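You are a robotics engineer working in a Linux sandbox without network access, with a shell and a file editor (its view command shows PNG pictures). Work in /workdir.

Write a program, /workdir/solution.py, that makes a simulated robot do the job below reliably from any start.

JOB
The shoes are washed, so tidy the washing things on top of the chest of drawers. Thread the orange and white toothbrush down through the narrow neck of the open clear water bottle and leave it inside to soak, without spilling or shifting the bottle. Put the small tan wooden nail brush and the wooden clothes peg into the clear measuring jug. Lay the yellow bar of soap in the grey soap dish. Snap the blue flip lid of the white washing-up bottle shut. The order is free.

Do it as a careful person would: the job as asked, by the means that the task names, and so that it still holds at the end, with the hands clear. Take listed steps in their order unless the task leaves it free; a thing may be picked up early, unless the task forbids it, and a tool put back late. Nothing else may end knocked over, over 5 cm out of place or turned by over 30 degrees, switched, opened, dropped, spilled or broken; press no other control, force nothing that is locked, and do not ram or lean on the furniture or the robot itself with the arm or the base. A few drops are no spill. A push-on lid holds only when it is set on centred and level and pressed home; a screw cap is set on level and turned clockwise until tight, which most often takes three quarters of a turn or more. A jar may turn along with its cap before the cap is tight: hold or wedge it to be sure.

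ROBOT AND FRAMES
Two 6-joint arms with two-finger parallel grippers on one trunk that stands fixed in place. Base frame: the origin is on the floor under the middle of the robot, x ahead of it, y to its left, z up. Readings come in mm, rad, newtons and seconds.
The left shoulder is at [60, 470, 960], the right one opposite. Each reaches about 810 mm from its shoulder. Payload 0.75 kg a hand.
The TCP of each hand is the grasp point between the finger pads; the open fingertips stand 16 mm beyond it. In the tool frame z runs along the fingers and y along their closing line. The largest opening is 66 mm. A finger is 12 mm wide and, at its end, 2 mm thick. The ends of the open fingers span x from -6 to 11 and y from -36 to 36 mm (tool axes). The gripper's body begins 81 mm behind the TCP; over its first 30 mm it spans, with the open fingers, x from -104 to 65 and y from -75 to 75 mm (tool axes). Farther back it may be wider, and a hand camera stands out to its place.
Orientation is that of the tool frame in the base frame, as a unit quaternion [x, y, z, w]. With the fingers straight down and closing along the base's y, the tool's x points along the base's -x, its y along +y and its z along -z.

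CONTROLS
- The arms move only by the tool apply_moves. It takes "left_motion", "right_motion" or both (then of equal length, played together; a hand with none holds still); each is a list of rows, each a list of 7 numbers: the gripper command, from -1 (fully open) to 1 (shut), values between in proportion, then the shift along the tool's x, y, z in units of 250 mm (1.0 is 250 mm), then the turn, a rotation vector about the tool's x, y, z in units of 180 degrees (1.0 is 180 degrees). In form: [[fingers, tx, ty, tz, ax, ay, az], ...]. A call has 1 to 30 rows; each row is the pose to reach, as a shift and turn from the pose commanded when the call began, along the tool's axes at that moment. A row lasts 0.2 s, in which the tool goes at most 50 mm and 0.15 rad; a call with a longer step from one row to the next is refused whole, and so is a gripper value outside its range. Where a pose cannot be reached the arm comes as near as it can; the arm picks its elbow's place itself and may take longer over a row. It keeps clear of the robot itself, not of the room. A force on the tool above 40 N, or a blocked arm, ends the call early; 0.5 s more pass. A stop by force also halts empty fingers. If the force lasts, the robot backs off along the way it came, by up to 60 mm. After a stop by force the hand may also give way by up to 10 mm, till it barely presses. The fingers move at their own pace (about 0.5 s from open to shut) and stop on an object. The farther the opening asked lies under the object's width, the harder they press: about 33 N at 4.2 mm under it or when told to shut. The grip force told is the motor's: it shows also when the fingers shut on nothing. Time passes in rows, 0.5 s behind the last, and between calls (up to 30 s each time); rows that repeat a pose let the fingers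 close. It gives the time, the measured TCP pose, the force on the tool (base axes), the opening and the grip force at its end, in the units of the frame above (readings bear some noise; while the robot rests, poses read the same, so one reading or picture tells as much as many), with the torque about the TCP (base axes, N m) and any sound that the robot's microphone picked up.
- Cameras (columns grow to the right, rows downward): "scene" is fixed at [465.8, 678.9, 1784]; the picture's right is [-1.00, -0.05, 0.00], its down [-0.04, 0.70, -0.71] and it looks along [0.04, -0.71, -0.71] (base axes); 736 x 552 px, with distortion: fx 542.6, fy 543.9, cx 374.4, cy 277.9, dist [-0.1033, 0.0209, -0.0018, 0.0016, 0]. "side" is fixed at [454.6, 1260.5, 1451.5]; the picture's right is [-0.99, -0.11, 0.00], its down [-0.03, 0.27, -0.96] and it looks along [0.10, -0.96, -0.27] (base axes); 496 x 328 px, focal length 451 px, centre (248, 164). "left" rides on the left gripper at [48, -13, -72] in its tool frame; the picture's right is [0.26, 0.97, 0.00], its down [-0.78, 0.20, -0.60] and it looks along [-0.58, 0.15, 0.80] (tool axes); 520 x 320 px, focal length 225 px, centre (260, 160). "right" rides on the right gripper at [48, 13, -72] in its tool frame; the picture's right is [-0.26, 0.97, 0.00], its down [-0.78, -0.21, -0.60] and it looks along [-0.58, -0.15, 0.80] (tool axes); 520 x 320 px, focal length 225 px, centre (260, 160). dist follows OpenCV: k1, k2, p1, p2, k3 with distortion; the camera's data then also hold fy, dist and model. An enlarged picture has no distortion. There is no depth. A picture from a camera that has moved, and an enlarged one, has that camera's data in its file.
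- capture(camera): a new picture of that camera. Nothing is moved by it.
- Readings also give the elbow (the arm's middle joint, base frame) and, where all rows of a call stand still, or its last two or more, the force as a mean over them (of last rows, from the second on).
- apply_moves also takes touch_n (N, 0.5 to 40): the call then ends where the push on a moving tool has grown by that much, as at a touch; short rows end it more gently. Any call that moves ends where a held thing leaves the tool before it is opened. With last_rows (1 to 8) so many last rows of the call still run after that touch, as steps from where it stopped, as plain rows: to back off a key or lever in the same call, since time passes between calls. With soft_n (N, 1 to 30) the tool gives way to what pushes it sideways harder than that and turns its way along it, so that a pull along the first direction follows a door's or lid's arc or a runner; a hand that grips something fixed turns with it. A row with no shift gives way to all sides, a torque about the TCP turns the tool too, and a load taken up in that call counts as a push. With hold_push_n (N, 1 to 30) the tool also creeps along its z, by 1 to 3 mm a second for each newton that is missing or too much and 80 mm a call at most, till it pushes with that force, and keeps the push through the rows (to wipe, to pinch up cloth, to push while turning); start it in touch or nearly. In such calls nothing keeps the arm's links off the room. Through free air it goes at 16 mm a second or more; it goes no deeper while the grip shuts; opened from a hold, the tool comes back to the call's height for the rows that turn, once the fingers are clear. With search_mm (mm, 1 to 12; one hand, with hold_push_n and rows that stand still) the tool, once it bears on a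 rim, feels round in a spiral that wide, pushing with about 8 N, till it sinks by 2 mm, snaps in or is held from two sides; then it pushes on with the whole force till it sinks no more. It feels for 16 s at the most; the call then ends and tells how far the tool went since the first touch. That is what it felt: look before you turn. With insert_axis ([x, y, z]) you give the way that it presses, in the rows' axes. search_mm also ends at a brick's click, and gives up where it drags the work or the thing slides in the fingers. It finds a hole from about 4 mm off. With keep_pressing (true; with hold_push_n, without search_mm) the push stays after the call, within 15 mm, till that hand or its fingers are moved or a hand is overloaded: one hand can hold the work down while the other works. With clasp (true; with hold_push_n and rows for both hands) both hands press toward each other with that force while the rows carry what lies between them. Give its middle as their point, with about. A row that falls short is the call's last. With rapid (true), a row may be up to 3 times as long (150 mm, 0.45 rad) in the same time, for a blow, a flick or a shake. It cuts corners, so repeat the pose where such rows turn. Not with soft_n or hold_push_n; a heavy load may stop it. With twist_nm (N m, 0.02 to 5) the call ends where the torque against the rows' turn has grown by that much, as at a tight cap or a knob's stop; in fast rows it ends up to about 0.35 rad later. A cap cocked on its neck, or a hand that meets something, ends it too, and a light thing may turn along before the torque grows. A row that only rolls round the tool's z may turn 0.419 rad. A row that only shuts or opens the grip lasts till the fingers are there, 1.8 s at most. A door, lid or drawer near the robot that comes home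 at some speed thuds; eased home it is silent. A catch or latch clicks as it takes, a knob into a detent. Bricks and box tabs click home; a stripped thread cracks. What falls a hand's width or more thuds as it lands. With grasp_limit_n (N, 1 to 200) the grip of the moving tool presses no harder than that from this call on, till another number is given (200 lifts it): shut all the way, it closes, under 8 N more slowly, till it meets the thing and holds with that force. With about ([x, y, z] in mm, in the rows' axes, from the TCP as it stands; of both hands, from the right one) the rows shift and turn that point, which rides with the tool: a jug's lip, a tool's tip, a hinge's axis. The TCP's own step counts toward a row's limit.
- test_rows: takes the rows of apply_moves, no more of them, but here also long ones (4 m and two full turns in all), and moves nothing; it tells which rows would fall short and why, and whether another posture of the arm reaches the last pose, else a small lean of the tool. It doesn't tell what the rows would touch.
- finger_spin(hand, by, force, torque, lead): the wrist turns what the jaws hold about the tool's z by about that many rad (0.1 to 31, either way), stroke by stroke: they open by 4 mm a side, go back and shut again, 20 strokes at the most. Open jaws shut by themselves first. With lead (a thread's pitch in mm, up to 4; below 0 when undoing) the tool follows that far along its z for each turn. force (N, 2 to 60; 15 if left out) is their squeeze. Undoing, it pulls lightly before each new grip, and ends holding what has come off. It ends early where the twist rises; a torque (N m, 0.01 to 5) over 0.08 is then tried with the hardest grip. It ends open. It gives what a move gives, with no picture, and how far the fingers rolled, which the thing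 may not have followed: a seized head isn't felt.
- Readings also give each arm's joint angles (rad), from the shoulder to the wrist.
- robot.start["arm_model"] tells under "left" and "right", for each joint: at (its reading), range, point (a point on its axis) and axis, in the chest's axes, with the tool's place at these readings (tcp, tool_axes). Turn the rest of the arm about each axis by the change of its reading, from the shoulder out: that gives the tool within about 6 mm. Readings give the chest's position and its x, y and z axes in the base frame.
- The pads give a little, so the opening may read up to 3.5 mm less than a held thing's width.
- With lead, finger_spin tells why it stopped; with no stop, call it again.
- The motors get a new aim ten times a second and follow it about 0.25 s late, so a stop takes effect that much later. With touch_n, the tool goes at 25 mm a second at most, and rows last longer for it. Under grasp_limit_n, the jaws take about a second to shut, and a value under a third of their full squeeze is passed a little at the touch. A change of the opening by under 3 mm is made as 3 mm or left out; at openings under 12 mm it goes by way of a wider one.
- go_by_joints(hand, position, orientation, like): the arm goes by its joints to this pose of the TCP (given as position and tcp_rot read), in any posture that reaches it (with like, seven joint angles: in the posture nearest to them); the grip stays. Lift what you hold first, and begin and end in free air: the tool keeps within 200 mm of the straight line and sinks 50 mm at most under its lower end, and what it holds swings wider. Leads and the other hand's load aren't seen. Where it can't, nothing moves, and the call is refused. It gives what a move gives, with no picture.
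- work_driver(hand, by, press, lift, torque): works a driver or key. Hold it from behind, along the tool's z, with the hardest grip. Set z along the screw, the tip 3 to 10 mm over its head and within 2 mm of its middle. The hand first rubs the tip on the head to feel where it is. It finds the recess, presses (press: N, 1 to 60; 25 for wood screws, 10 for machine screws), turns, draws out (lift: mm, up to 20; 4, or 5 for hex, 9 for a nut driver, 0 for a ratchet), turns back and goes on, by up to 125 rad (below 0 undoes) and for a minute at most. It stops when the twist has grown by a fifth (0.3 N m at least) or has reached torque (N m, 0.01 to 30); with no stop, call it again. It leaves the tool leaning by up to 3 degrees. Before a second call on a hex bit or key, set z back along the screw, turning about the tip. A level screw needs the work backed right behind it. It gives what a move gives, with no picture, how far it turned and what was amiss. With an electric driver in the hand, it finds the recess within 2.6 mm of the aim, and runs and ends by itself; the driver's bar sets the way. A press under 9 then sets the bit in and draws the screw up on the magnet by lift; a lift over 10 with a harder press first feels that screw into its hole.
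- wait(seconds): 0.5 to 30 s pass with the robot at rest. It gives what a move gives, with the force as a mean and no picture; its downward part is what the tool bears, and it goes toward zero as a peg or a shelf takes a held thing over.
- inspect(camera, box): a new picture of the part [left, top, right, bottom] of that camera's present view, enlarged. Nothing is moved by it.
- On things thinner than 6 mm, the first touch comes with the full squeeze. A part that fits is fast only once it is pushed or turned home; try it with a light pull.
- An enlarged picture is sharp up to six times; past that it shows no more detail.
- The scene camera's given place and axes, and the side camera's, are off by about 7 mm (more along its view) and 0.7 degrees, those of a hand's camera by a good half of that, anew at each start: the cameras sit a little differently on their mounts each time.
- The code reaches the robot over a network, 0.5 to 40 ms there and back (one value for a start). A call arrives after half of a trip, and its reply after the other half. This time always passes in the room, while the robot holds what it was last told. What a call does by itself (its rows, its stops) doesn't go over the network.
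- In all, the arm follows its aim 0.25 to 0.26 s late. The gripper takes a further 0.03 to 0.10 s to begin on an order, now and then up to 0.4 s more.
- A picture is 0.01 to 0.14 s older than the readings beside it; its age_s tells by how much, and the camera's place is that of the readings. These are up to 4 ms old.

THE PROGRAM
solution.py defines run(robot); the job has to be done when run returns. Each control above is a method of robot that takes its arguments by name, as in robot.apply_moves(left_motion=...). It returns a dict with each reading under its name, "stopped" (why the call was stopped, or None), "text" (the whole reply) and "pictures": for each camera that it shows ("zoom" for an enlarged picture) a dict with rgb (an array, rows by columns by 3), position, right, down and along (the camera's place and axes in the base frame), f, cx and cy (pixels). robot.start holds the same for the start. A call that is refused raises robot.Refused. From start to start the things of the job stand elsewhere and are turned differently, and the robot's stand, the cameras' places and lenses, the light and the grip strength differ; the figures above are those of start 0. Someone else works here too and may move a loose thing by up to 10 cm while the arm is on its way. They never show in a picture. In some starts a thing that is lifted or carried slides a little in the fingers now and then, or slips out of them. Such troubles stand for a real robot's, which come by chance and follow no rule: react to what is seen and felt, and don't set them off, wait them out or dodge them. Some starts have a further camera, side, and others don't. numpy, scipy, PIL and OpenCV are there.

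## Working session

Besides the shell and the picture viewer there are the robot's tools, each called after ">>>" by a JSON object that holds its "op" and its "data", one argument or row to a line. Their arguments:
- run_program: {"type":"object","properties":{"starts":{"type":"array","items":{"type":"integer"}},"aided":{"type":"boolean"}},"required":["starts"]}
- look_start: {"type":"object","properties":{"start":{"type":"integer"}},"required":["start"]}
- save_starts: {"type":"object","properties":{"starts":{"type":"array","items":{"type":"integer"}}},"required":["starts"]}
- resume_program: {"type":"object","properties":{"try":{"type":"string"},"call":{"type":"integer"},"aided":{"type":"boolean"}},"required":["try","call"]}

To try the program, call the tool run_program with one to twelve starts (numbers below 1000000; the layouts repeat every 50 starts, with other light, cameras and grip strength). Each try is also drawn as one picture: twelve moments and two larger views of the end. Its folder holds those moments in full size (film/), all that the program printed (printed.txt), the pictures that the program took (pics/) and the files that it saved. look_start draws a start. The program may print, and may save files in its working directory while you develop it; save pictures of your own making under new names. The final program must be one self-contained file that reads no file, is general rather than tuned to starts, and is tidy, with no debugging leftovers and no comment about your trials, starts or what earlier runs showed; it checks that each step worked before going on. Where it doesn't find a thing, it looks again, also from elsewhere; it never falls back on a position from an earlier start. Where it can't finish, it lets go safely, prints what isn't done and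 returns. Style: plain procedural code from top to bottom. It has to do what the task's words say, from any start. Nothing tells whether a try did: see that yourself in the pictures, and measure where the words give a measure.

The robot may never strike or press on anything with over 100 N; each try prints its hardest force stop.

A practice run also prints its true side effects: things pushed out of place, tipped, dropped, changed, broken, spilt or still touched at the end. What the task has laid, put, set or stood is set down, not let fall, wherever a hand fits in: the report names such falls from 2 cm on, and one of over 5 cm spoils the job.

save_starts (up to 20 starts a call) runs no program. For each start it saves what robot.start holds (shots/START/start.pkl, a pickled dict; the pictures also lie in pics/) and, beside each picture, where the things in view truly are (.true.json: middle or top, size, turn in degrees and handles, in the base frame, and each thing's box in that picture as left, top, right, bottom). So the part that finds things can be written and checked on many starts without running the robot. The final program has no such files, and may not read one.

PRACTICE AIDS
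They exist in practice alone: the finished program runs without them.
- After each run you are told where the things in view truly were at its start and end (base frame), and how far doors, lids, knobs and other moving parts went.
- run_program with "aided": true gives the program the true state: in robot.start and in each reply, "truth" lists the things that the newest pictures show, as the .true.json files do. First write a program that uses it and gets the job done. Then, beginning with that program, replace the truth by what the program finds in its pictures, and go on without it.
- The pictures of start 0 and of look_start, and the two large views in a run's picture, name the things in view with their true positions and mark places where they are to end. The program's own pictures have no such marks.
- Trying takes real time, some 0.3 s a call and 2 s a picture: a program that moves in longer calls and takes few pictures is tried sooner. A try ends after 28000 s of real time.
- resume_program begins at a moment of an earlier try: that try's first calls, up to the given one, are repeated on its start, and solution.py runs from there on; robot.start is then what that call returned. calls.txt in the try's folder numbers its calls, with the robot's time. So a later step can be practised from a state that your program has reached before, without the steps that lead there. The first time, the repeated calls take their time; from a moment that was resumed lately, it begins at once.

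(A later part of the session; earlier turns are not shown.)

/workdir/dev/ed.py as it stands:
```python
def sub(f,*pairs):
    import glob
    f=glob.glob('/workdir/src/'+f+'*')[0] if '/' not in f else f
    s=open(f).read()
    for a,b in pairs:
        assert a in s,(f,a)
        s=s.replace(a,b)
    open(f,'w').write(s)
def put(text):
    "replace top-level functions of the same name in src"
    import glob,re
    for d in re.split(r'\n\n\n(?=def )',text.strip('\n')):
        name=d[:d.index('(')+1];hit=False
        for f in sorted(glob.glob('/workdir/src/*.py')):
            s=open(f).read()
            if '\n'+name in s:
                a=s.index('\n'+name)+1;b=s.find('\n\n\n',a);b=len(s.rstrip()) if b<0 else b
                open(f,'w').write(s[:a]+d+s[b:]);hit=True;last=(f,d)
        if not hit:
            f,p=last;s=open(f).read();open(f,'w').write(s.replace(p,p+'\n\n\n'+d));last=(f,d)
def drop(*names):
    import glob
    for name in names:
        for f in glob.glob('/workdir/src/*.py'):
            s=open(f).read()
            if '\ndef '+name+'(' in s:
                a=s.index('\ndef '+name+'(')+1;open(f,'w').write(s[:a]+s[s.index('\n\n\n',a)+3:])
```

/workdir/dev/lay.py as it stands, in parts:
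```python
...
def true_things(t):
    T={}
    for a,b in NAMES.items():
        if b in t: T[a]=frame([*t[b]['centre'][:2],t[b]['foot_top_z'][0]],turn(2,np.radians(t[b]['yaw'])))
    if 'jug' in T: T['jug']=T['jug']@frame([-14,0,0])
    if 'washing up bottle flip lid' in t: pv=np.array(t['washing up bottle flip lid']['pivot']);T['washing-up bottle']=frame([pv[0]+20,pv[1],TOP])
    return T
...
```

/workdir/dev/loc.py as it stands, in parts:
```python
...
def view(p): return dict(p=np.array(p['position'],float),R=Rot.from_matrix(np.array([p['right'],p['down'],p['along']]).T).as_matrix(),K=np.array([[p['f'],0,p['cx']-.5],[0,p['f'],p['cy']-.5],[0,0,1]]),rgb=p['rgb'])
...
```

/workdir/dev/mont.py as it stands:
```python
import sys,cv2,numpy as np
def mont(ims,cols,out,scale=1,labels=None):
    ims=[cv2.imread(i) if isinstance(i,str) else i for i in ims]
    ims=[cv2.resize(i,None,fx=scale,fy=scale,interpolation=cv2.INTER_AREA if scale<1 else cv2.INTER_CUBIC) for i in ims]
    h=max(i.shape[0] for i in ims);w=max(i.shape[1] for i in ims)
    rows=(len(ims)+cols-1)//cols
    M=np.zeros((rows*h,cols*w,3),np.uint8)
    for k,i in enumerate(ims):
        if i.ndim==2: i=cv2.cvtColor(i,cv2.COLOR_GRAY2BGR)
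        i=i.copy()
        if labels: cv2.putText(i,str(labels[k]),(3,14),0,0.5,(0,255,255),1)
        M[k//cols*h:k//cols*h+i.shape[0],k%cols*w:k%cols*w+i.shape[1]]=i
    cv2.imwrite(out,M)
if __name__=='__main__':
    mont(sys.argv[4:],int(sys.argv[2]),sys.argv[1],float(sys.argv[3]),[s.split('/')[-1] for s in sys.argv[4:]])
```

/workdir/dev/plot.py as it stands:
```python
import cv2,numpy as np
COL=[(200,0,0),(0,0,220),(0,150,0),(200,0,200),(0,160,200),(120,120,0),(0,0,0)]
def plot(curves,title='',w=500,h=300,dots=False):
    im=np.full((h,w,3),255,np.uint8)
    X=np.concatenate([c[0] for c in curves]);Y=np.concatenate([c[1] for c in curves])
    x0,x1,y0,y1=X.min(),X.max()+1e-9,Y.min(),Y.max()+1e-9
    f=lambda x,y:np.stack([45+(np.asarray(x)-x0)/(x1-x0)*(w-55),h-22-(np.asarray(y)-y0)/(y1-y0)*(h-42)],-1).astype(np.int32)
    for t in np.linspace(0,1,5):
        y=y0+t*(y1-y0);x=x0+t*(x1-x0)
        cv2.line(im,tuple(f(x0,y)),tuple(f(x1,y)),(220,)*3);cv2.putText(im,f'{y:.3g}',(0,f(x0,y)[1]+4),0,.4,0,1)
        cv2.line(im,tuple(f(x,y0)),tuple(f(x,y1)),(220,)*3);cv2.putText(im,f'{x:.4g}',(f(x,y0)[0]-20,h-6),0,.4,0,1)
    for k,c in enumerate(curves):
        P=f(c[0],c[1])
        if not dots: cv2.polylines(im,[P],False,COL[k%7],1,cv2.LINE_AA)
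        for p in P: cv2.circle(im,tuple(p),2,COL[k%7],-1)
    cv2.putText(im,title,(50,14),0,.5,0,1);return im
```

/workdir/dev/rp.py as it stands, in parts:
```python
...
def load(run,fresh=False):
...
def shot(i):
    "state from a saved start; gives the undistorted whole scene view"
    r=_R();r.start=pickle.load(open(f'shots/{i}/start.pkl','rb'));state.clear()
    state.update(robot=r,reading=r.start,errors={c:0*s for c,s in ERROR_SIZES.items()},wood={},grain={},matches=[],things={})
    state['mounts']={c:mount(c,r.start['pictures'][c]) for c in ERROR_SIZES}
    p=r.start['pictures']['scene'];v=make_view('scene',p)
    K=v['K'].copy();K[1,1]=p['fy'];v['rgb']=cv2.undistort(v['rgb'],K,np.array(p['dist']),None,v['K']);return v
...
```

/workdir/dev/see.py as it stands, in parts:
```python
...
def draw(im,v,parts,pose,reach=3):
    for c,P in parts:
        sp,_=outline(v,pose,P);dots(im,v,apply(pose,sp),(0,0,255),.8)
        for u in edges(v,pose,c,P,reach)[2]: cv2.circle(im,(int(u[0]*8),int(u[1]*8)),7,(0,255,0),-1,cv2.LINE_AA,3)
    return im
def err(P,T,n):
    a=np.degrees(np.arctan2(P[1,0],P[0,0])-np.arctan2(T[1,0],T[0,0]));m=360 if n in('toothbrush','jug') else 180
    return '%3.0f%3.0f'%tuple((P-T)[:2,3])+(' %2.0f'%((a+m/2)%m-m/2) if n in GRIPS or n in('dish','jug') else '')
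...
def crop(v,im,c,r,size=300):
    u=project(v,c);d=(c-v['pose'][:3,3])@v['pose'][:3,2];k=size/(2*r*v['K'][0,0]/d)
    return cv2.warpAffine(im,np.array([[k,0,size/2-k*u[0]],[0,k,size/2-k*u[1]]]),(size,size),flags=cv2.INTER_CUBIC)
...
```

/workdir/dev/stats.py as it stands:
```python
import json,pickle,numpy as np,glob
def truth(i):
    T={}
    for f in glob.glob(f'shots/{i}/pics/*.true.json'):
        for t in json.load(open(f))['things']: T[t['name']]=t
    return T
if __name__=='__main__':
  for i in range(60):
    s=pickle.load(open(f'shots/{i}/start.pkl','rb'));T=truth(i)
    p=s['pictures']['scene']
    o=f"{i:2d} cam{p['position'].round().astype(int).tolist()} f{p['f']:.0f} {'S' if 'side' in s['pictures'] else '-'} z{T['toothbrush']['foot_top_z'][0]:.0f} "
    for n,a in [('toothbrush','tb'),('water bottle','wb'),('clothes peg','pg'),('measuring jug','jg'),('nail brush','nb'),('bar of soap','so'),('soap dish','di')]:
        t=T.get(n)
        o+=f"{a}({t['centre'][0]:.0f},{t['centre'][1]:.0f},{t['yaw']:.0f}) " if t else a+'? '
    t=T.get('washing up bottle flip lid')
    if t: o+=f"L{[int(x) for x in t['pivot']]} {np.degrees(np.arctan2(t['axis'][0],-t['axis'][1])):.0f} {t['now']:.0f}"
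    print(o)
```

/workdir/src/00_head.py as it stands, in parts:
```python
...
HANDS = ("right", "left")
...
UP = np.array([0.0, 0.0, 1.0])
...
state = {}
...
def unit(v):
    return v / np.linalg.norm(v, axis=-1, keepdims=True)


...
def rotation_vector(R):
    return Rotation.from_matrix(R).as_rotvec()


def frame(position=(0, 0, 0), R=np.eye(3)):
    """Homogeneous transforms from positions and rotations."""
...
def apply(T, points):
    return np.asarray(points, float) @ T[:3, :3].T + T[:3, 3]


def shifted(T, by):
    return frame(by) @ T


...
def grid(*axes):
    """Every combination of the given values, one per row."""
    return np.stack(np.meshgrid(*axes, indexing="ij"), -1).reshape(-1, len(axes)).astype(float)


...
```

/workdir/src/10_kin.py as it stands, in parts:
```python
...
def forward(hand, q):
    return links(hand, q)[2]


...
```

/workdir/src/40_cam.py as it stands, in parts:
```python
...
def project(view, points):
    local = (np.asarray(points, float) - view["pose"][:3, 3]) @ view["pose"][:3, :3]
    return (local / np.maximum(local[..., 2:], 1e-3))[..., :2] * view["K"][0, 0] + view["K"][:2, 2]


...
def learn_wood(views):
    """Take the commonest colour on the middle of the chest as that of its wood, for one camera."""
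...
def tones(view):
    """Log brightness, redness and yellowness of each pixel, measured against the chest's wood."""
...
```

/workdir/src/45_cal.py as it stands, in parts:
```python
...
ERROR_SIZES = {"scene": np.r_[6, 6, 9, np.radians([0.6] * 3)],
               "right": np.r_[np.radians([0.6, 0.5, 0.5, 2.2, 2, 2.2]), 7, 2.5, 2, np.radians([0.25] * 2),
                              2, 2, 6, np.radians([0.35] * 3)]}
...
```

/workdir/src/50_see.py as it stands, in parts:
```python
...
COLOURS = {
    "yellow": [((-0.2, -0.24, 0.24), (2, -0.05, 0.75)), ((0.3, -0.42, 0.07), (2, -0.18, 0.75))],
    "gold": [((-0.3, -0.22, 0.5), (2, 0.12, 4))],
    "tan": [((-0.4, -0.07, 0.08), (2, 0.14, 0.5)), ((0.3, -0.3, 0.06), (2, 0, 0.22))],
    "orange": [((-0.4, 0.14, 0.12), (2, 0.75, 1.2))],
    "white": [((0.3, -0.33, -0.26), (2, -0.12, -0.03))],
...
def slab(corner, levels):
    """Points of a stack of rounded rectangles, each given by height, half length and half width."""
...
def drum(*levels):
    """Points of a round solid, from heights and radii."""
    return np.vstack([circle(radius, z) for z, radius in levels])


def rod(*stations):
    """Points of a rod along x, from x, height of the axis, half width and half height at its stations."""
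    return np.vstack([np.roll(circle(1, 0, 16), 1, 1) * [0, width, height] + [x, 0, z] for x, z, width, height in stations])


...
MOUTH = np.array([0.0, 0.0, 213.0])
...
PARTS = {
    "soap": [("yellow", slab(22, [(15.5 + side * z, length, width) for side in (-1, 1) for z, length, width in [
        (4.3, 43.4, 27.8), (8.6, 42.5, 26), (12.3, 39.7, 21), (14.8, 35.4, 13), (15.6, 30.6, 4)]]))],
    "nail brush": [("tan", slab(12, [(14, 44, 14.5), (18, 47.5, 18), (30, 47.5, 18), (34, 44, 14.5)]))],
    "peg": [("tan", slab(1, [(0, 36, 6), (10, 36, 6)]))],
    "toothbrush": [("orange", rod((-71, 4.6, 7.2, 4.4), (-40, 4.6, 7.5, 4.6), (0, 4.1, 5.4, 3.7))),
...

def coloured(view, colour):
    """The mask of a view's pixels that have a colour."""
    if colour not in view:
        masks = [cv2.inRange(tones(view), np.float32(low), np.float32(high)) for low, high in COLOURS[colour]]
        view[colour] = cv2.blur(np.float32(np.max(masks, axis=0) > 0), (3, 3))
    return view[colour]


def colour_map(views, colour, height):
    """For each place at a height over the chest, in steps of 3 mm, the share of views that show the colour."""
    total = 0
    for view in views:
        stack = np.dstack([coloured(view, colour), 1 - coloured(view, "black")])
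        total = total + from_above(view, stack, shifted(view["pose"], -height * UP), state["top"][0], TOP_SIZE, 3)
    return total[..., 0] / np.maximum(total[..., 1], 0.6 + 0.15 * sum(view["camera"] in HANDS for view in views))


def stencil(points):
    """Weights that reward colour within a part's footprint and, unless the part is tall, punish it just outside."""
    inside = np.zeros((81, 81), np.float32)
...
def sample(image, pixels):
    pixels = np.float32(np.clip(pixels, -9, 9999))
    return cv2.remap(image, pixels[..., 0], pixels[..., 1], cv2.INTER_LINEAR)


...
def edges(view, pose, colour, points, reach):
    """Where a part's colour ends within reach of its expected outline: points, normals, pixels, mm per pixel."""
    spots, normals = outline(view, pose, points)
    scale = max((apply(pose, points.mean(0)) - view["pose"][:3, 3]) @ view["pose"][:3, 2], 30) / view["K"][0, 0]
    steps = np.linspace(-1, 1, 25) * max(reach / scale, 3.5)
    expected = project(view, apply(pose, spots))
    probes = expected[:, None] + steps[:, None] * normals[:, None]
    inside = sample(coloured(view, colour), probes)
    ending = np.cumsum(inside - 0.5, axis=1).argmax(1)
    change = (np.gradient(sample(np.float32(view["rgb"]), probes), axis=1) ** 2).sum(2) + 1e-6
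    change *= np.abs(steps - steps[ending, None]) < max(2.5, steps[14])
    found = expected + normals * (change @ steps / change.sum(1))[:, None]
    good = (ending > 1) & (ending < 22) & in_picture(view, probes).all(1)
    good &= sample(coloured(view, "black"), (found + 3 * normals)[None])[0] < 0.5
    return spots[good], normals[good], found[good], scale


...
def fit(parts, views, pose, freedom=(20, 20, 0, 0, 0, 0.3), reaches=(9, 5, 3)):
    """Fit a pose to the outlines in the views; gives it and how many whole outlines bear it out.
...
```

```bash
cd /workdir && cat > /tmp/a.py <<'E'
import sys;sys.path.insert(0,'/workdir/dev')
from rp import *
from plot import plot
ims=[]
R=[pickle.load(open(f'runs/012_start{s}/fine.pkl','rb')) for s in(11,4)]
print(R[0][0][2]*57.3)
for j in range(6):
    cs=[]
    c=np.array([r[1][j] for r in R[0]]);x=np.arange(len(c));cs.append((x,(c-c[0])*1e3))
    for k in(0,1):
        c=np.array([r[1][j] for r in R[k]]);q=np.array([r[2][j] for r in R[k]]);cs.append((x,(q-c[0])*1e3))
    ims.append(plot(cs,'j%d'%j,800,300))
mont(ims,2,'v/a.png')
E
python3 /tmp/a.py
```

```text
[  36.4   25.1   46.4  -55.    38.8 -129.2]
```

View /workdir/v/a.png

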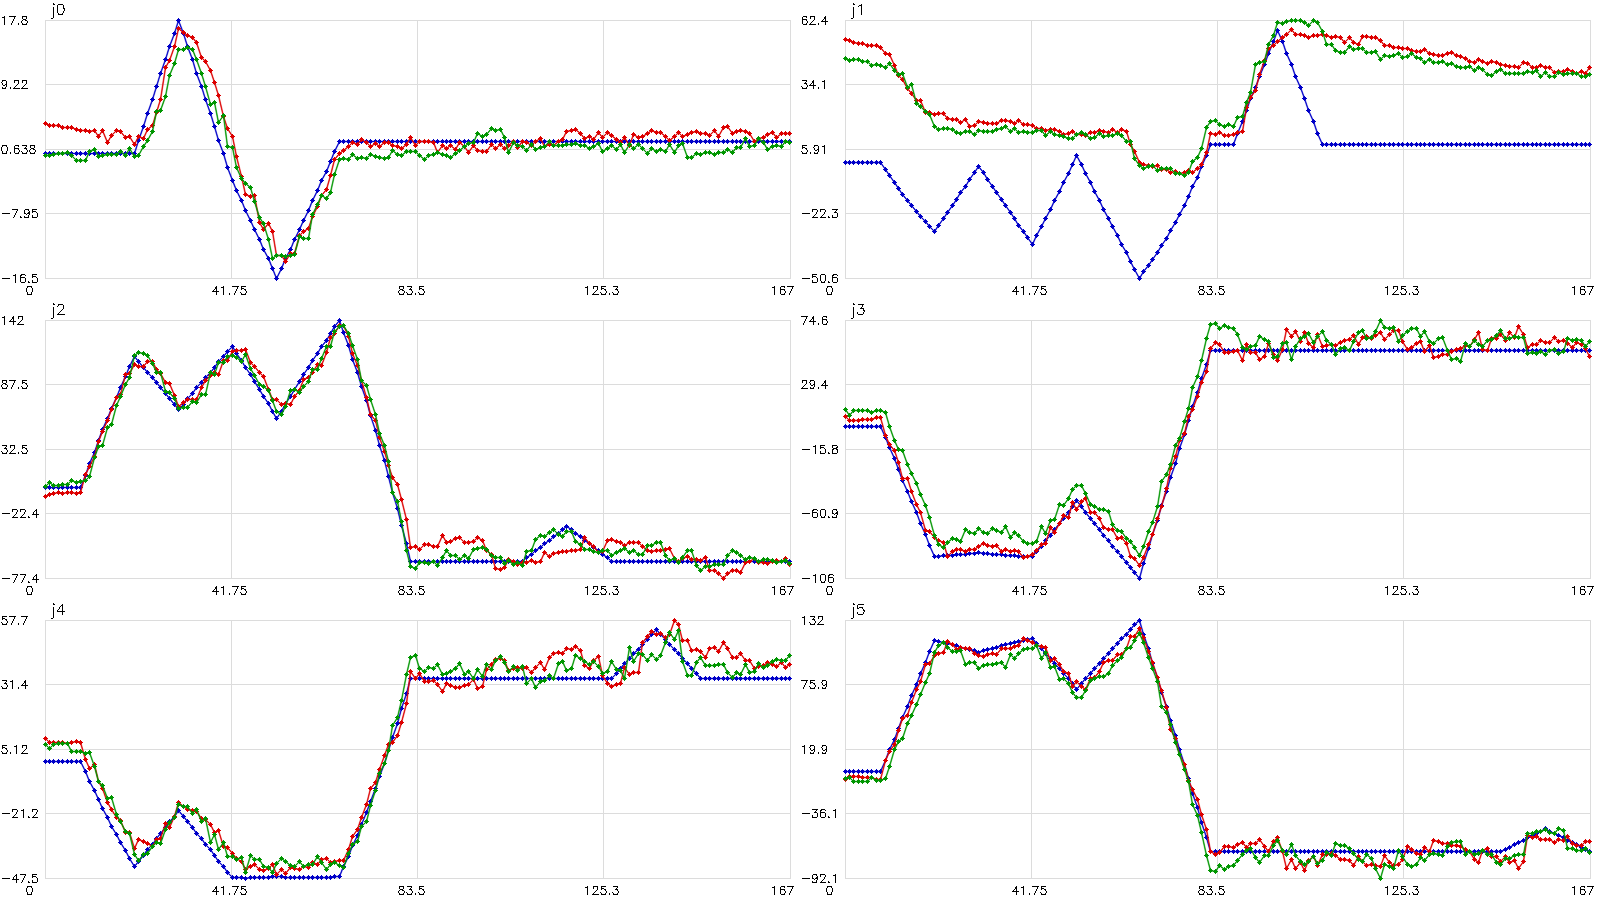

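```bash
cd /workdir && cat > /tmp/a.py <<'E'
import sys;sys.path.insert(0,'/workdir/dev')
from rp import *
state['errors']={c:0*s for c,s in ERROR_SIZES.items()}
np.set_printoptions(precision=2)
for s in(11,4):
    R=pickle.load(open(f'runs/012_start{s}/fine.pkl','rb'))
    c,q,a=[np.array([r[k] for r in R]) for k in(1,2,3)];print(a[100]);a=a[:,[0,1,3,4,5,6]]
    print('q-a mean',(q-a).mean(0)*1e3,'sd',(q-a).std(0)*1e3)
    for nm,x in(('q',q),('a',a),('q-a',q-a+c)): print(nm,'diff sd',np.diff((x-c)[112:],axis=0).std(0)*1e3,'sd',(x-c)[112:].std(0)*1e3,'rest',np.diff(x[:9],axis=0).std(0)*1e3)
    A,Q,C=forward('right',a),forward('right',q),forward('right',c)
    d=lambda A,B:np.c_[(A-B)[:,:3,3],1e3*rotation_vector(A[:,:3,:3]@np.swapaxes(B[:,:3,:3],1,2))]
    e=d(Q,A);print('pose q-a',e.std(0),'lag1',[round(np.corrcoef(e[1:,k],e[:-1,k])[0,1],2) for k in range(6)])
    for nm,X in(('Q',Q),('A',A)):
        e=d(X,C)[112:];print(nm,'sd',e.std(0),'diff',np.diff(e,axis=0).std(0),'diff2',(e[2:]-e[:-2]).std(0),'diff4',(e[4:]-e[:-4]).std(0))
    print((a[112:135,1]*1e3).astype(int));print((a[112:135,4]*1e3).astype(int))
E
python3 /tmp/a.py
```

```text
[ 0.63  0.44  0.    0.77 -0.91  0.7  -2.32]
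q-a mean [-0.33  0.18 -0.38  1.26  0.62 -0.29] sd [0.62 0.97 1.96 2.52 1.7  2.59]
q diff sd [0.55 1.1  4.08 4.27 3.09 5.2 ] sd [ 0.59  4.78 10.21  4.97  5.8   7.25] rest [0.07 0.29 0.75 0.98 0.57 0.99]
a diff sd [0.27 0.74 3.21 3.86 2.62 4.91] sd [0.57 4.63 9.72 4.61 5.31 6.72] rest [0.33 0.7  0.7  0.66 0.66 0.  ]
q-a diff sd [0.55 1.31 2.5  3.01 2.2  3.24] sd [0.54 1.11 2.32 2.31 1.96 2.45] rest [0.36 0.81 0.57 1.21 0.2  0.99]
pose q-a [0.22 0.33 0.49 1.1  1.17 1.2 ] lag1 [0.18, 0.52, 0.13, 0.09, -0.01, 0.22]
Q sd [1.42 1.37 4.2  4.72 5.28 2.97] diff [0.32 0.53 1.25 2.74 2.49 2.39] diff2 [0.47 0.72 1.87 3.58 3.49 2.77] diff4 [0.66 0.92 2.82 4.54 4.68 3.17]
A sd [1.43 1.44 4.28 5.06 5.27 2.87] diff [0.38 0.52 1.4  3.09 2.9  2.13] diff2 [0.52 0.74 1.94 3.48 3.57 2.65] diff4 [0.72 1.02 2.87 4.54 4.65 3.03]
[438 438 438 438 438 438 438 436 436 436 435 435 435 435 435 435 433 433 433 433 433 431 431]
[709 709 712 714 709 709 710 710 710 709 705 710 710 705 700 700 700 700 703 705 705 705 716]
[ 0.64  0.45  0.    0.76 -0.92  0.7  -2.31]
q-a mean [ 0.12  0.11 -0.56  1.99  0.89 -1.02] sd [0.7  1.04 1.96 2.4  1.84 2.4 ]
q diff sd [0.62 1.2  3.85 4.52 3.84 5.43] sd [0.57 3.95 6.01 6.33 5.01 6.6 ] rest [0.26 0.67 1.77 1.89 1.48 1.77]
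a diff sd [0.38 0.63 3.47 4.13 2.76 4.99] sd [0.37 3.75 6.13 6.56 4.88 6.72] rest [0.   0.7  0.86 0.66 0.66 0.66]
q-a diff sd [0.75 1.3  2.22 2.86 2.37 2.67] sd [0.59 1.08 1.93 2.29 1.82 2.17] rest [0.26 0.86 2.13 2.36 1.37 1.88]
pose q-a [0.24 0.35 0.51 1.01 1.36 1.17] lag1 [0.45, 0.59, 0.25, 0.04, 0.25, 0.14]
Q sd [1.05 1.3  3.17 3.46 4.9  3.11] diff [0.35 0.44 1.14 2.96 2.3  2.66] diff2 [0.55 0.63 1.76 3.96 3.11 2.9 ] diff4 [0.77 0.82 2.44 4.15 3.85 3.15]
A sd [1.05 1.39 3.27 3.64 5.06 3.18] diff [0.34 0.53 1.19 3.16 2.17 1.99] diff2 [0.53 0.79 1.83 4.1  3.06 2.67] diff4 [0.76 0.96 2.51 4.26 4.07 2.94]
[435 433 433 433 433 433 431 431 431 431 431 431 431 429 429 429 429 429 429 428 428 428 428]
[702 700 700 705 705 705 705 709 710 707 707 707 705 705 705 703 703 703 703 710 709 710 710]
```

```bash
cd /workdir && cat > /tmp/a.py <<'E'
import sys;sys.path.insert(0,'/workdir/dev')
from see import *
ims=[];i2=[];i3=[]
for run in('011_start11','011_start19','011_start4','011_start1'):
    V=load(run)
    W=[v for v in V if v['by'][-4:-2]==['thread_into_bottle','look']][:6];W=[v for v in W if v['n']<W[0]['n']+8]
    h=[h for h in HANDS if W[0]['reading'][h+'_grip_width']<20][0]
    W=[v for v in W if v['camera']!=h];
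    for v in (W[0],W[1],W[3]):
        c=apply(v['things']['water bottle'],MOUTH)+18*UP
        t=tones(v);ims.append(crop(v,bgr(v),c,36,250))
        i2.append(crop(v,np.uint8(np.clip(-(t[...,1]+t[...,2])*500-150,0,255)),c,36,250))
mont(ims[:6]+i2[:6]+ims[6:]+i2[6:],6,'v/a.png')
E
python3 /tmp/a.py
```

```text
(no output)
```

View /workdir/v/a.png

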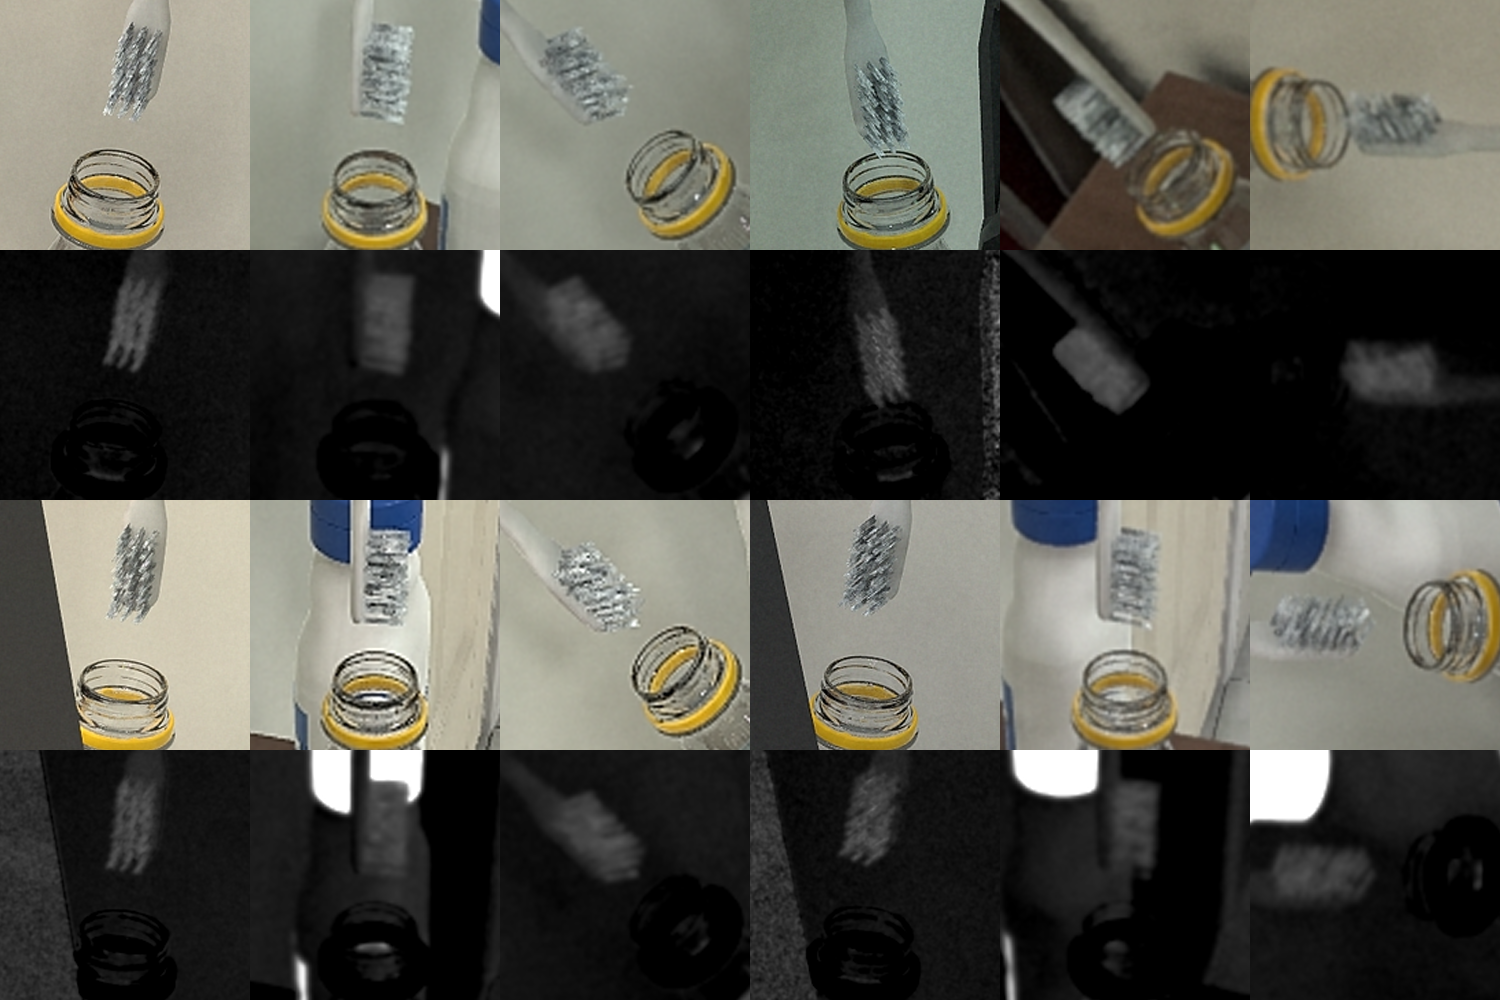

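```bash
cd /workdir && cat > /tmp/a.py <<'E'
import sys;sys.path.insert(0,'/workdir/dev')
from see import *
def mark_bristles(view, place):
    size = int(1.5 * view["K"][0, 0] / np.linalg.norm(place - view["pose"][:3, 3])) * 2 + 3
    disc = cv2.getStructuringElement(cv2.MORPH_ELLIPSE, (size, size))
    light, red, yellow = cv2.split(tones(view))
    grey = cv2.GaussianBlur(view["rgb"][..., 1], (0, 0), size / 14)
    speckle = cv2.morphologyEx(grey, cv2.MORPH_CLOSE, disc) - cv2.morphologyEx(grey, cv2.MORPH_OPEN, disc)
    mask = (speckle > 9) & (red + yellow < -0.38) & (red + yellow > -0.75)
    view["bristle"] = cv2.blur(cv2.morphologyEx(np.float32(mask), cv2.MORPH_CLOSE, disc), (3, 3))
    return speckle
ims=[];i2=[];i3=[]
for run in('011_start11','011_start19','011_start4','011_start1'):
    V=load(run)
    W=[v for v in V if v['by'][-4:-2]==['thread_into_bottle','look']][:6];W=[v for v in W if v['n']<W[0]['n']+8]
    h=[h for h in HANDS if W[0]['reading'][h+'_grip_width']<20][0]
    W=[v for v in W if v['camera']!=h];
    for v in (W[0],W[1],W[3]):
        c=apply(v['things']['water bottle'],MOUTH)+24*UP
        sp=mark_bristles(v,c);ims.append(crop(v,np.uint8(np.clip(sp*5.,0,255)),c,36,200))
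        i2.append(crop(v,np.uint8(v['bristle']*255),c,36,200))
mont(ims[:6]+i2[:6]+ims[6:]+i2[6:],6,'v/a.png')
s=''
for i in range(60):
    v=shot(i);learn_wood([v]);T=true_things(truth(i));p=project(v,grid([T['washing-up bottle'][0,3]+100],range(-200,200,20),[950,1000]));t=np.median(sample(tones(v),p[None])[0],axis=0);s+='%.2f '%(t[1]+t[2])
print(s)
E
python3 /tmp/a.py
```

```text
-0.36 -0.34 -0.34 -0.35 -0.34 -0.34 -0.35 -0.34 -0.33 -0.34 -0.36 -0.33 -0.38 -0.35 -0.36 -0.35 -0.33 -0.34 -0.35 -0.33 -0.34 -0.34 -0.35 -0.37 -0.35 -0.33 -0.35 -0.36 -0.34 -0.36 -0.34 -0.34 -0.33 -0.35 -0.35 -0.34 -0.35 -0.36 -0.34 -0.35 -0.35 -0.35 -0.35 -0.34 -0.34 -0.35 -0.34 -0.12 -0.33 -0.36 -0.35 -0.34 -0.35 -0.33 -0.36 -0.35 -0.35 -0.35 -0.37 -0.34 
```

View /workdir/v/a.png

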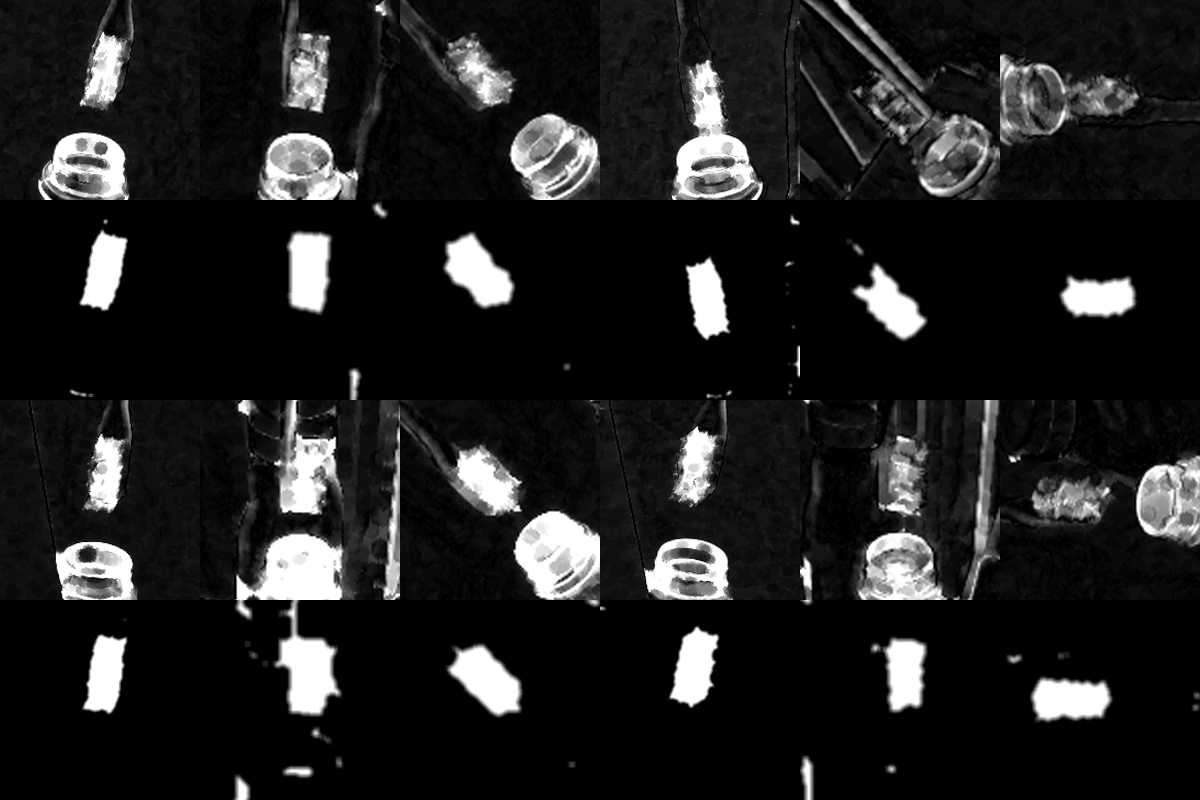

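```bash
cd /workdir && for s in 1 4 19; do sed -n '/sweep/,/soap direct/p' runs/011_start$s/log.txt | head -5 | cut -c1-150; done; sed -n 44,57p runs/011_start11/calls.txt | cut -c1-100
cat > /tmp/e.py <<'E'
import sys;sys.path.insert(0,'/workdir/dev')
from ed import *
put('''
def coloured(view, colour):
    """The mask of a view's pixels that have a colour."""
    if colour not in view:
        masks = [cv2.inRange(tones(view), np.float32(low), np.float32(high)) for low, high in COLOURS[colour]]
        view[colour] = cv2.blur(np.float32(np.max(masks, axis=0) > 0), (3, 3))
    return view[colour]


def mark_bristles(view, place):
    """Add a mask to the view of what is pale blue and speckled like the toothbrush's bristles."""
    size = int(1.5 * view["K"][0, 0] / np.linalg.norm(place - view["pose"][:3, 3])) * 2 + 3
    disc = cv2.getStructuringElement(cv2.MORPH_ELLIPSE, (size, size))
    grey = cv2.GaussianBlur(np.float32(view["rgb"][..., 1]), (0, 0), size / 14)
    speckle = cv2.morphologyEx(grey, cv2.MORPH_CLOSE, disc) - cv2.morphologyEx(grey, cv2.MORPH_OPEN, disc)
    blueness = -tones(view)[..., 1:].sum(2)
    mask = (blueness + np.minimum(speckle, 14) / 280 > 0.445) & (blueness < 0.75) & (grey > 65)
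    view["bristle"] = cv2.blur(cv2.morphologyEx(np.float32(mask), cv2.MORPH_CLOSE, disc), (3, 3))
''')
sub('50',('''    change = (np.gradient(sample(np.float32(view["rgb"]), probes), axis=1) ** 2).sum(2) + 1e-6
''','''    profile = inside[..., None] if colour == "bristle" else sample(np.float32(view["rgb"]), probes)
    change = (np.gradient(profile, axis=1) ** 2).sum(2) + 1e-6
'''))
E
python3 /tmp/e.py
cat > /tmp/a.py <<'E'
import sys;sys.path.insert(0,'/workdir/dev')
from see import *
RING=PARTS['water bottle'][:1]
def model(x):
    return [('orange',rod((-71,x[0],x[1],x[2]),(-40,x[3],x[4],x[5]),(-20,x[6],x[7],x[8]),(x[9],x[10],x[11],x[12]))),('bristle',slab(2,[(x[13],x[15],x[16]),(x[14],x[15],x[16])])+[x[17],0,0])]
x=np.array([4.6,7.2,4.4,4.6,7.5,4.6,4.4,6.6,4.2,0,4.1,5.4,3.7,5,17,13,4.5,79.])
S=[]
for run in('011_start11','011_start19','011_start4','011_start1'):
    V=load(run);A=[v for v in V if v['by'][-4:-2]==['thread_into_bottle','look']]
    import re
    for l in open('runs/'+run+'/log.txt'):
        m=re.match(r'\[(\d+) .*hold toothbrush.* ([456]) w',l)
        if not m: continue
        W=[v for v in A if v['n']<=int(m[1])][-int(m[2]):];h=[h for h in HANDS if W[0]['reading'][h+'_grip_width']<20][0];W=[v for v in W if v['camera']!=h]
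        b,su=fit(RING,W,W[0]['things']['water bottle'],(5,5,2,0,0,0),(4,2.5,2));o=[]
        for v in W:
            seen,su=fit(RING,[v],b,(1,1,1,0,0,0),(2.5,2));v['pose']=shifted(v['pose'],(b-seen)[:3,3]);o.append('%.1f/%.1f'%(np.linalg.norm((b-seen)[:3,3]),su));mark_bristles(v,b[:3,3]+240*UP);coloured(v,'orange');coloured(v,'black')
        T=W[0]['tool'][h];z=-unit(T[:3,2]*[1,1,0]);P=frame(apply(T,(2.5,0,11)),np.c_[-UP,np.cross(z,-UP),z])@frame((76,0,-5))
        P[2,3]=W[0]['truth']['toothbrush']['centre'][2];S.append([W,P,T,b]);print(run,m[1],o)
x0=x.copy()
for it in range(4):
    E=[]
    for s in S:
        W,P,T,b=s;parts=model(x);P,su=fit(parts,W,P,(6,6,6,.15,.1,.1),(7,4,2.5) if it==0 else (2.5,2));s[1]=P
        tb=W[0]['truth']
        if it in(0,3): print('  su %.2f'%su,'pinch',apply(np.linalg.inv(P)@T,(2.5,0,11)),'vs truth',apply(P,(0,0,8.5))-b[:3,3]-[0,0,106.5]-(np.array(tb['toothbrush']['centre'])-tb['water bottle']['centre']),'roll %.0f yaw %.1f'%(np.degrees(P[:3,2]@T[:3,1]),np.degrees(P[:3,0]@T[:3,1])))
        for v in W:
            for k,(c,M) in enumerate(parts):
                sp,no,fo,sc=edges(v,P,c,M,2.5)
                if len(sp)>5: E.append((k,v,P,no,fo,sc))
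    def res(y):
        M=model(y)
        return np.concatenate([((project(v,apply(P,M[k][1]))@no.T).max(0)-(fo*no).sum(1))*sc for k,v,P,no,fo,sc in E]+[(y-x0)*.7])
    r=least_squares(lambda y:res(y-100),x+100,loss='soft_l1',f_scale=.3,diff_step=1e-3);x=r.x-100;print(x,'%.2f'%np.median(np.abs(r.fun)))
ims=[]
for W,P,T,b in S[::2][:5]:
    for v in (W[0],W[1],W[3]): ims.append(crop(v,draw(draw(bgr(v),v,model(x),P,2),v,RING,b,2),b[:3,3]+275*UP,85,330))
mont(ims,6,'v/a.png')
E
python3 /tmp/a.py
```

```text
[40 83s] sweep 2.0 50.0 180.0 0.1288888888888889
   # 51 apply_moves {'heard': 'click'}
[58 128s] 4 [ 5.5 -0.5  9.6] [  2.9  37.9  -1.1 -12.9   5.5  12.4] [19.0, 8.2, 6.8] None
[61 128s] -0.0
[62 129s] 8 [ 5.3 -0.5  9.6] [  3.2  33.4  -3.7 -13.8   5.2  12.2] [18.9, 7.4, 7.6] None
[40 83s] sweep 2.0 50.0 180.0 0.1288888888888889
   # 51 apply_moves {'heard': 'click'}
[57 127s] 4 [5.8 1.2 9.4] [ -1.4  33.4 -11.    4.4  10.6 -11.4] [15.9, 6.0, 6.2] None
[60 127s] -0.0
[61 128s] 8 [6.5 1.7 9.3] [ -0.9  31.8 -16.6   2.    9.2  -8.3] [15.6, 6.0, 7.7] None
[38 81s] sweep 2.0 50.0 180.0 0.1288888888888889
   # 49 apply_moves {'heard': 'click'}
[57 126s] 4 [ 5.6  2.6 10.4] [  0.1   7.1  -2.5   2.9  -0.6 -10.6] [8.1, 5.9, 9.6] None
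[60 126s] -0.0
[61 127s] 8 [ 6.8  3.3 10.2] [  0.7   8.7 -13.   -0.4  -0.2  -9. ] [16.0, 9.7, 14.5] None
44 105.7 s apply_moves
45 109.0 s apply_moves
46 113.1 s apply_moves
47 114.6 s apply_moves
48 116.3 s apply_moves
49 117.8 s apply_moves
50 119.6 s apply_moves
51 121.3 s apply_moves
52 122.8 s apply_moves
53 124.1 s apply_moves
54 125.3 s apply_moves
55 126.2 s apply_moves
56 126.2 s inspect
57 126.2 s inspect
011_start11 212 ['0.2/0.7', '0.8/0.5', '0.2/0.7', '0.4/0.6']
011_start11 257 ['0.2/0.7', '1.1/0.6', '0.2/0.7', '0.8/0.6']
011_start11 301 ['0.2/0.7', '1.0/0.6', '0.3/0.7', '0.9/0.6']
011_start11 344 ['0.2/0.7', '0.8/0.6', '0.2/0.7', '1.1/0.6']
011_start19 354 ['0.1/0.7', '0.1/0.5', '0.1/0.7', '0.3/0.5']
011_start4 220 ['1.0/0.4', '0.3/0.6', '1.4/0.5', '0.6/0.6']
011_start4 282 ['0.2/0.6', '1.1/0.4', '0.2/0.6', '1.8/0.6']
011_start4 332 ['0.2/0.6', '0.9/0.6', '0.2/0.6', '1.7/0.6']
011_start4 374 ['0.3/0.6', '1.2/0.6', '0.3/0.6', '1.8/0.6']
011_start4 415 ['0.3/0.6', '1.7/0.6', '0.2/0.6', '1.9/0.6']
011_start1 284 ['0.3/0.5', '0.3/0.4', '0.2/0.5', '0.3/0.4']
  su 2.70 pinch [-76.7  -0.2   3.9] vs truth [-0.8 -1.1 -0.6] roll -10 yaw 0.3
  su 2.25 pinch [-75.6   0.1   3.6] vs truth [-0.4 -0.2 -0.5] roll 5 yaw 0.0
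  su 2.60 pinch [-76.4   0.6   3.6] vs truth [-0.2 -0.8 -1.2] roll -16 yaw 0.2
  su 2.54 pinch [-77.3   0.5   4.4] vs truth [-1.1 -1.4 -0.7] roll -18 yaw 0.4
  su 2.27 pinch [-83.3  -0.8   2.1] vs truth [-0.5 -0.9 -1. ] roll 7 yaw 0.2
  su 2.70 pinch [-77.4  -0.7   5. ] vs truth [ 0.4 -1.2 -1.4] roll 11 yaw 0.0
  su 2.22 pinch [-75.1  -1.    4.6] vs truth [-1.4 -1.4 -0.2] roll -8 yaw -0.2
  su 2.80 pinch [-75.5  -0.8   3.1] vs truth [-1.1 -0.3  0.1] roll -2 yaw -0.0
  su 2.53 pinch [-76.5   0.7   4.6] vs truth [-0.7 -0.9 -0.3] roll -12 yaw -0.1
  su 2.57 pinch [-76.9   1.3   3.9] vs truth [-0.9 -0.4 -0.5] roll 15 yaw -0.2
  su 2.24 pinch [-76.1  -1.    4.2] vs truth [-1.8 -1.6 -0.7] roll -11 yaw 1.9
[ 3.4  7.1  4.3  4.6  7.9  5.2  5.2  6.6  4.5 -0.7  4.6  5.2  4.3  5.9 16.1 12.8  4.6 79. ] 0.35
[ 4.7  6.8  3.6  4.6  8.1  5.5  4.1  6.7  4.4 -0.8  4.6  5.4  4.3  6.3 15.7 12.9  4.6 79. ] 0.29
[ 3.9  6.8  3.7  4.7  8.3  5.6  4.4  6.6  4.2 -0.8  4.6  5.5  4.2  6.4 15.5 12.9  4.6 79. ] 0.27
  su 2.97 pinch [-76.7  -0.3   4.1] vs truth [-0.5 -1.  -0.5] roll -8 yaw 0.2
  su 2.89 pinch [-75.7  -0.6   4.2] vs truth [-0.2 -0.7 -0.6] roll -4 yaw 0.7
  su 2.95 pinch [-76.5   0.9   3.4] vs truth [-0.3 -0.6 -1.3] roll -12 yaw -0.2
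  su 2.94 pinch [-77.4   1.1   4.5] vs truth [-1.1 -1.  -0.8] roll -11 yaw -0.2
  su 2.56 pinch [-83.2  -0.5   1.6] vs truth [-0.4 -0.8 -0.9] roll 9 yaw -0.1
  su 2.95 pinch [-77.2  -0.8   4.1] vs truth [ 0.5 -1.2 -1.3] roll 10 yaw -0.1
  su 2.45 pinch [-75.4  -0.6   4.6] vs truth [-0.9 -0.8 -0.4] roll -4 yaw -0.1
  su 3.04 pinch [-75.7  -0.9   3.5] vs truth [-1.2 -0.3 -0.1] roll -6 yaw 0.2
  su 2.94 pinch [-76.5   0.4   3.8] vs truth [-0.8 -0.8 -0.4] roll -8 yaw 0.0
  su 2.83 pinch [-77.1   0.9   4.8] vs truth [-1.  -0.5 -0.6] roll 10 yaw 0.4
  su 3.01 pinch [-77.   -0.9   4.5] vs truth [-0.7 -1.1 -1.6] roll -7 yaw 2.0
[ 3.8  6.8  4.1  4.8  8.3  5.7  4.4  6.6  4.2 -0.8  4.6  5.2  4.3  6.5 15.5 13.   4.6 79. ] 0.27
```

View /workdir/v/a.png

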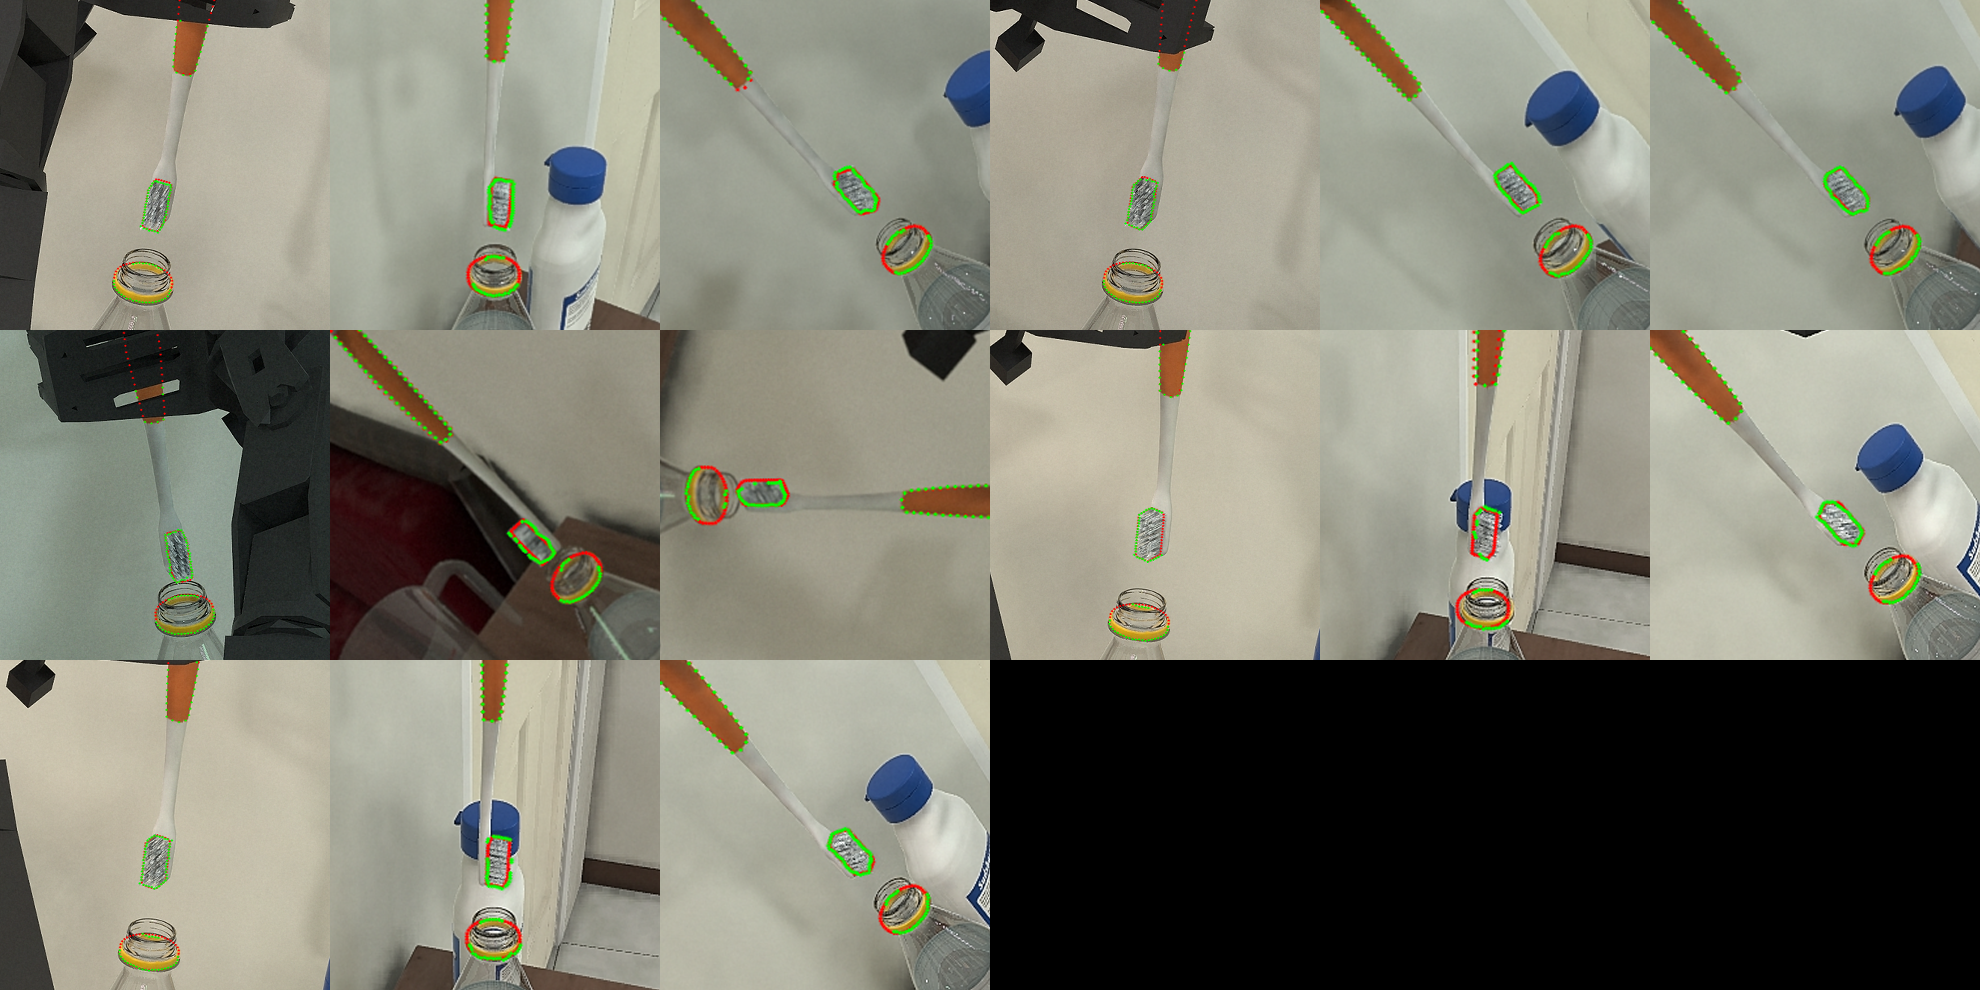

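```bash
cd /workdir && cat >> dev/see.py <<'E'
def shape_fit(model,x,sets,freedom,reach=2.5,n=4,prior=.5):
    "sets: list of [views,pose]"
    x=np.array(x,float);x0=x.copy()
    for it in range(n):
        E=[];SU=[]
        for s in sets:
            parts=model(x);s[1],su=fit(parts,s[0],s[1],freedom,(reach*1.5,reach));SU.append(su)
            for v in s[0]:
                for k,(c,M) in enumerate(parts):
                    sp,no,fo,sc=edges(v,s[1],c,M,reach)
                    if len(sp)>5: E.append((k,v,s[1],no,fo,sc))
        def res(y):
            M=model(y)
            return np.concatenate([((project(v,apply(P,M[k][1]))@no.T).max(0)-(fo*no).sum(1))*sc for k,v,P,no,fo,sc in E]+[(y-x0)*prior])
        r=least_squares(lambda y:res(y-1000),x+1000,loss='soft_l1',f_scale=.3,diff_step=1e-4);x=r.x-1000;print(x,'%.2f'%np.median(np.abs(r.fun)),'support %.2f'%np.mean(SU))
    return x
E
cat > /tmp/a.py <<'E'
import sys;sys.path.insert(0,'/workdir/dev')
from see import *
S=[]
for run in('011_start11','011_start19','011_start4','011_start1'):
    V=load(run);A=[v for v in V if v['by'][-4:-2]==['thread_into_bottle','look']][:6];A=[v for v in A if v['camera']=='scene' or v['reading'][v['camera']+'_grip_width']>20]
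    for v in (A[0],A[1],A[3]): coloured(v,'gold');coloured(v,'black');S.append([[v],v['things']['water bottle']])
m=lambda x:[('gold',drum((197.2,x[0]),(x[1],x[2]),(x[3],x[4])))]
x=shape_fit(m,[15,199,15.4,201.4,13],S,(1,1,1,0,0,0),2)
mont([crop(s[0][0],draw(bgr(s[0][0]),s[0][0],m(x),s[1],2),s[1][:3,3]+203*UP,24,230) for s in S],6,'v/a.png')
E
python3 /tmp/a.py
```

```text
[ 15.1 199.   15.4 201.4  14.9] 0.17 support 0.47
[ 15.1 199.1  15.4 201.3  15. ] 0.17 support 0.55
[ 15.1 198.9  15.4 201.5  14.8] 0.18 support 0.55
[ 15.1 199.1  15.4 201.6  14.6] 0.17 support 0.55
```

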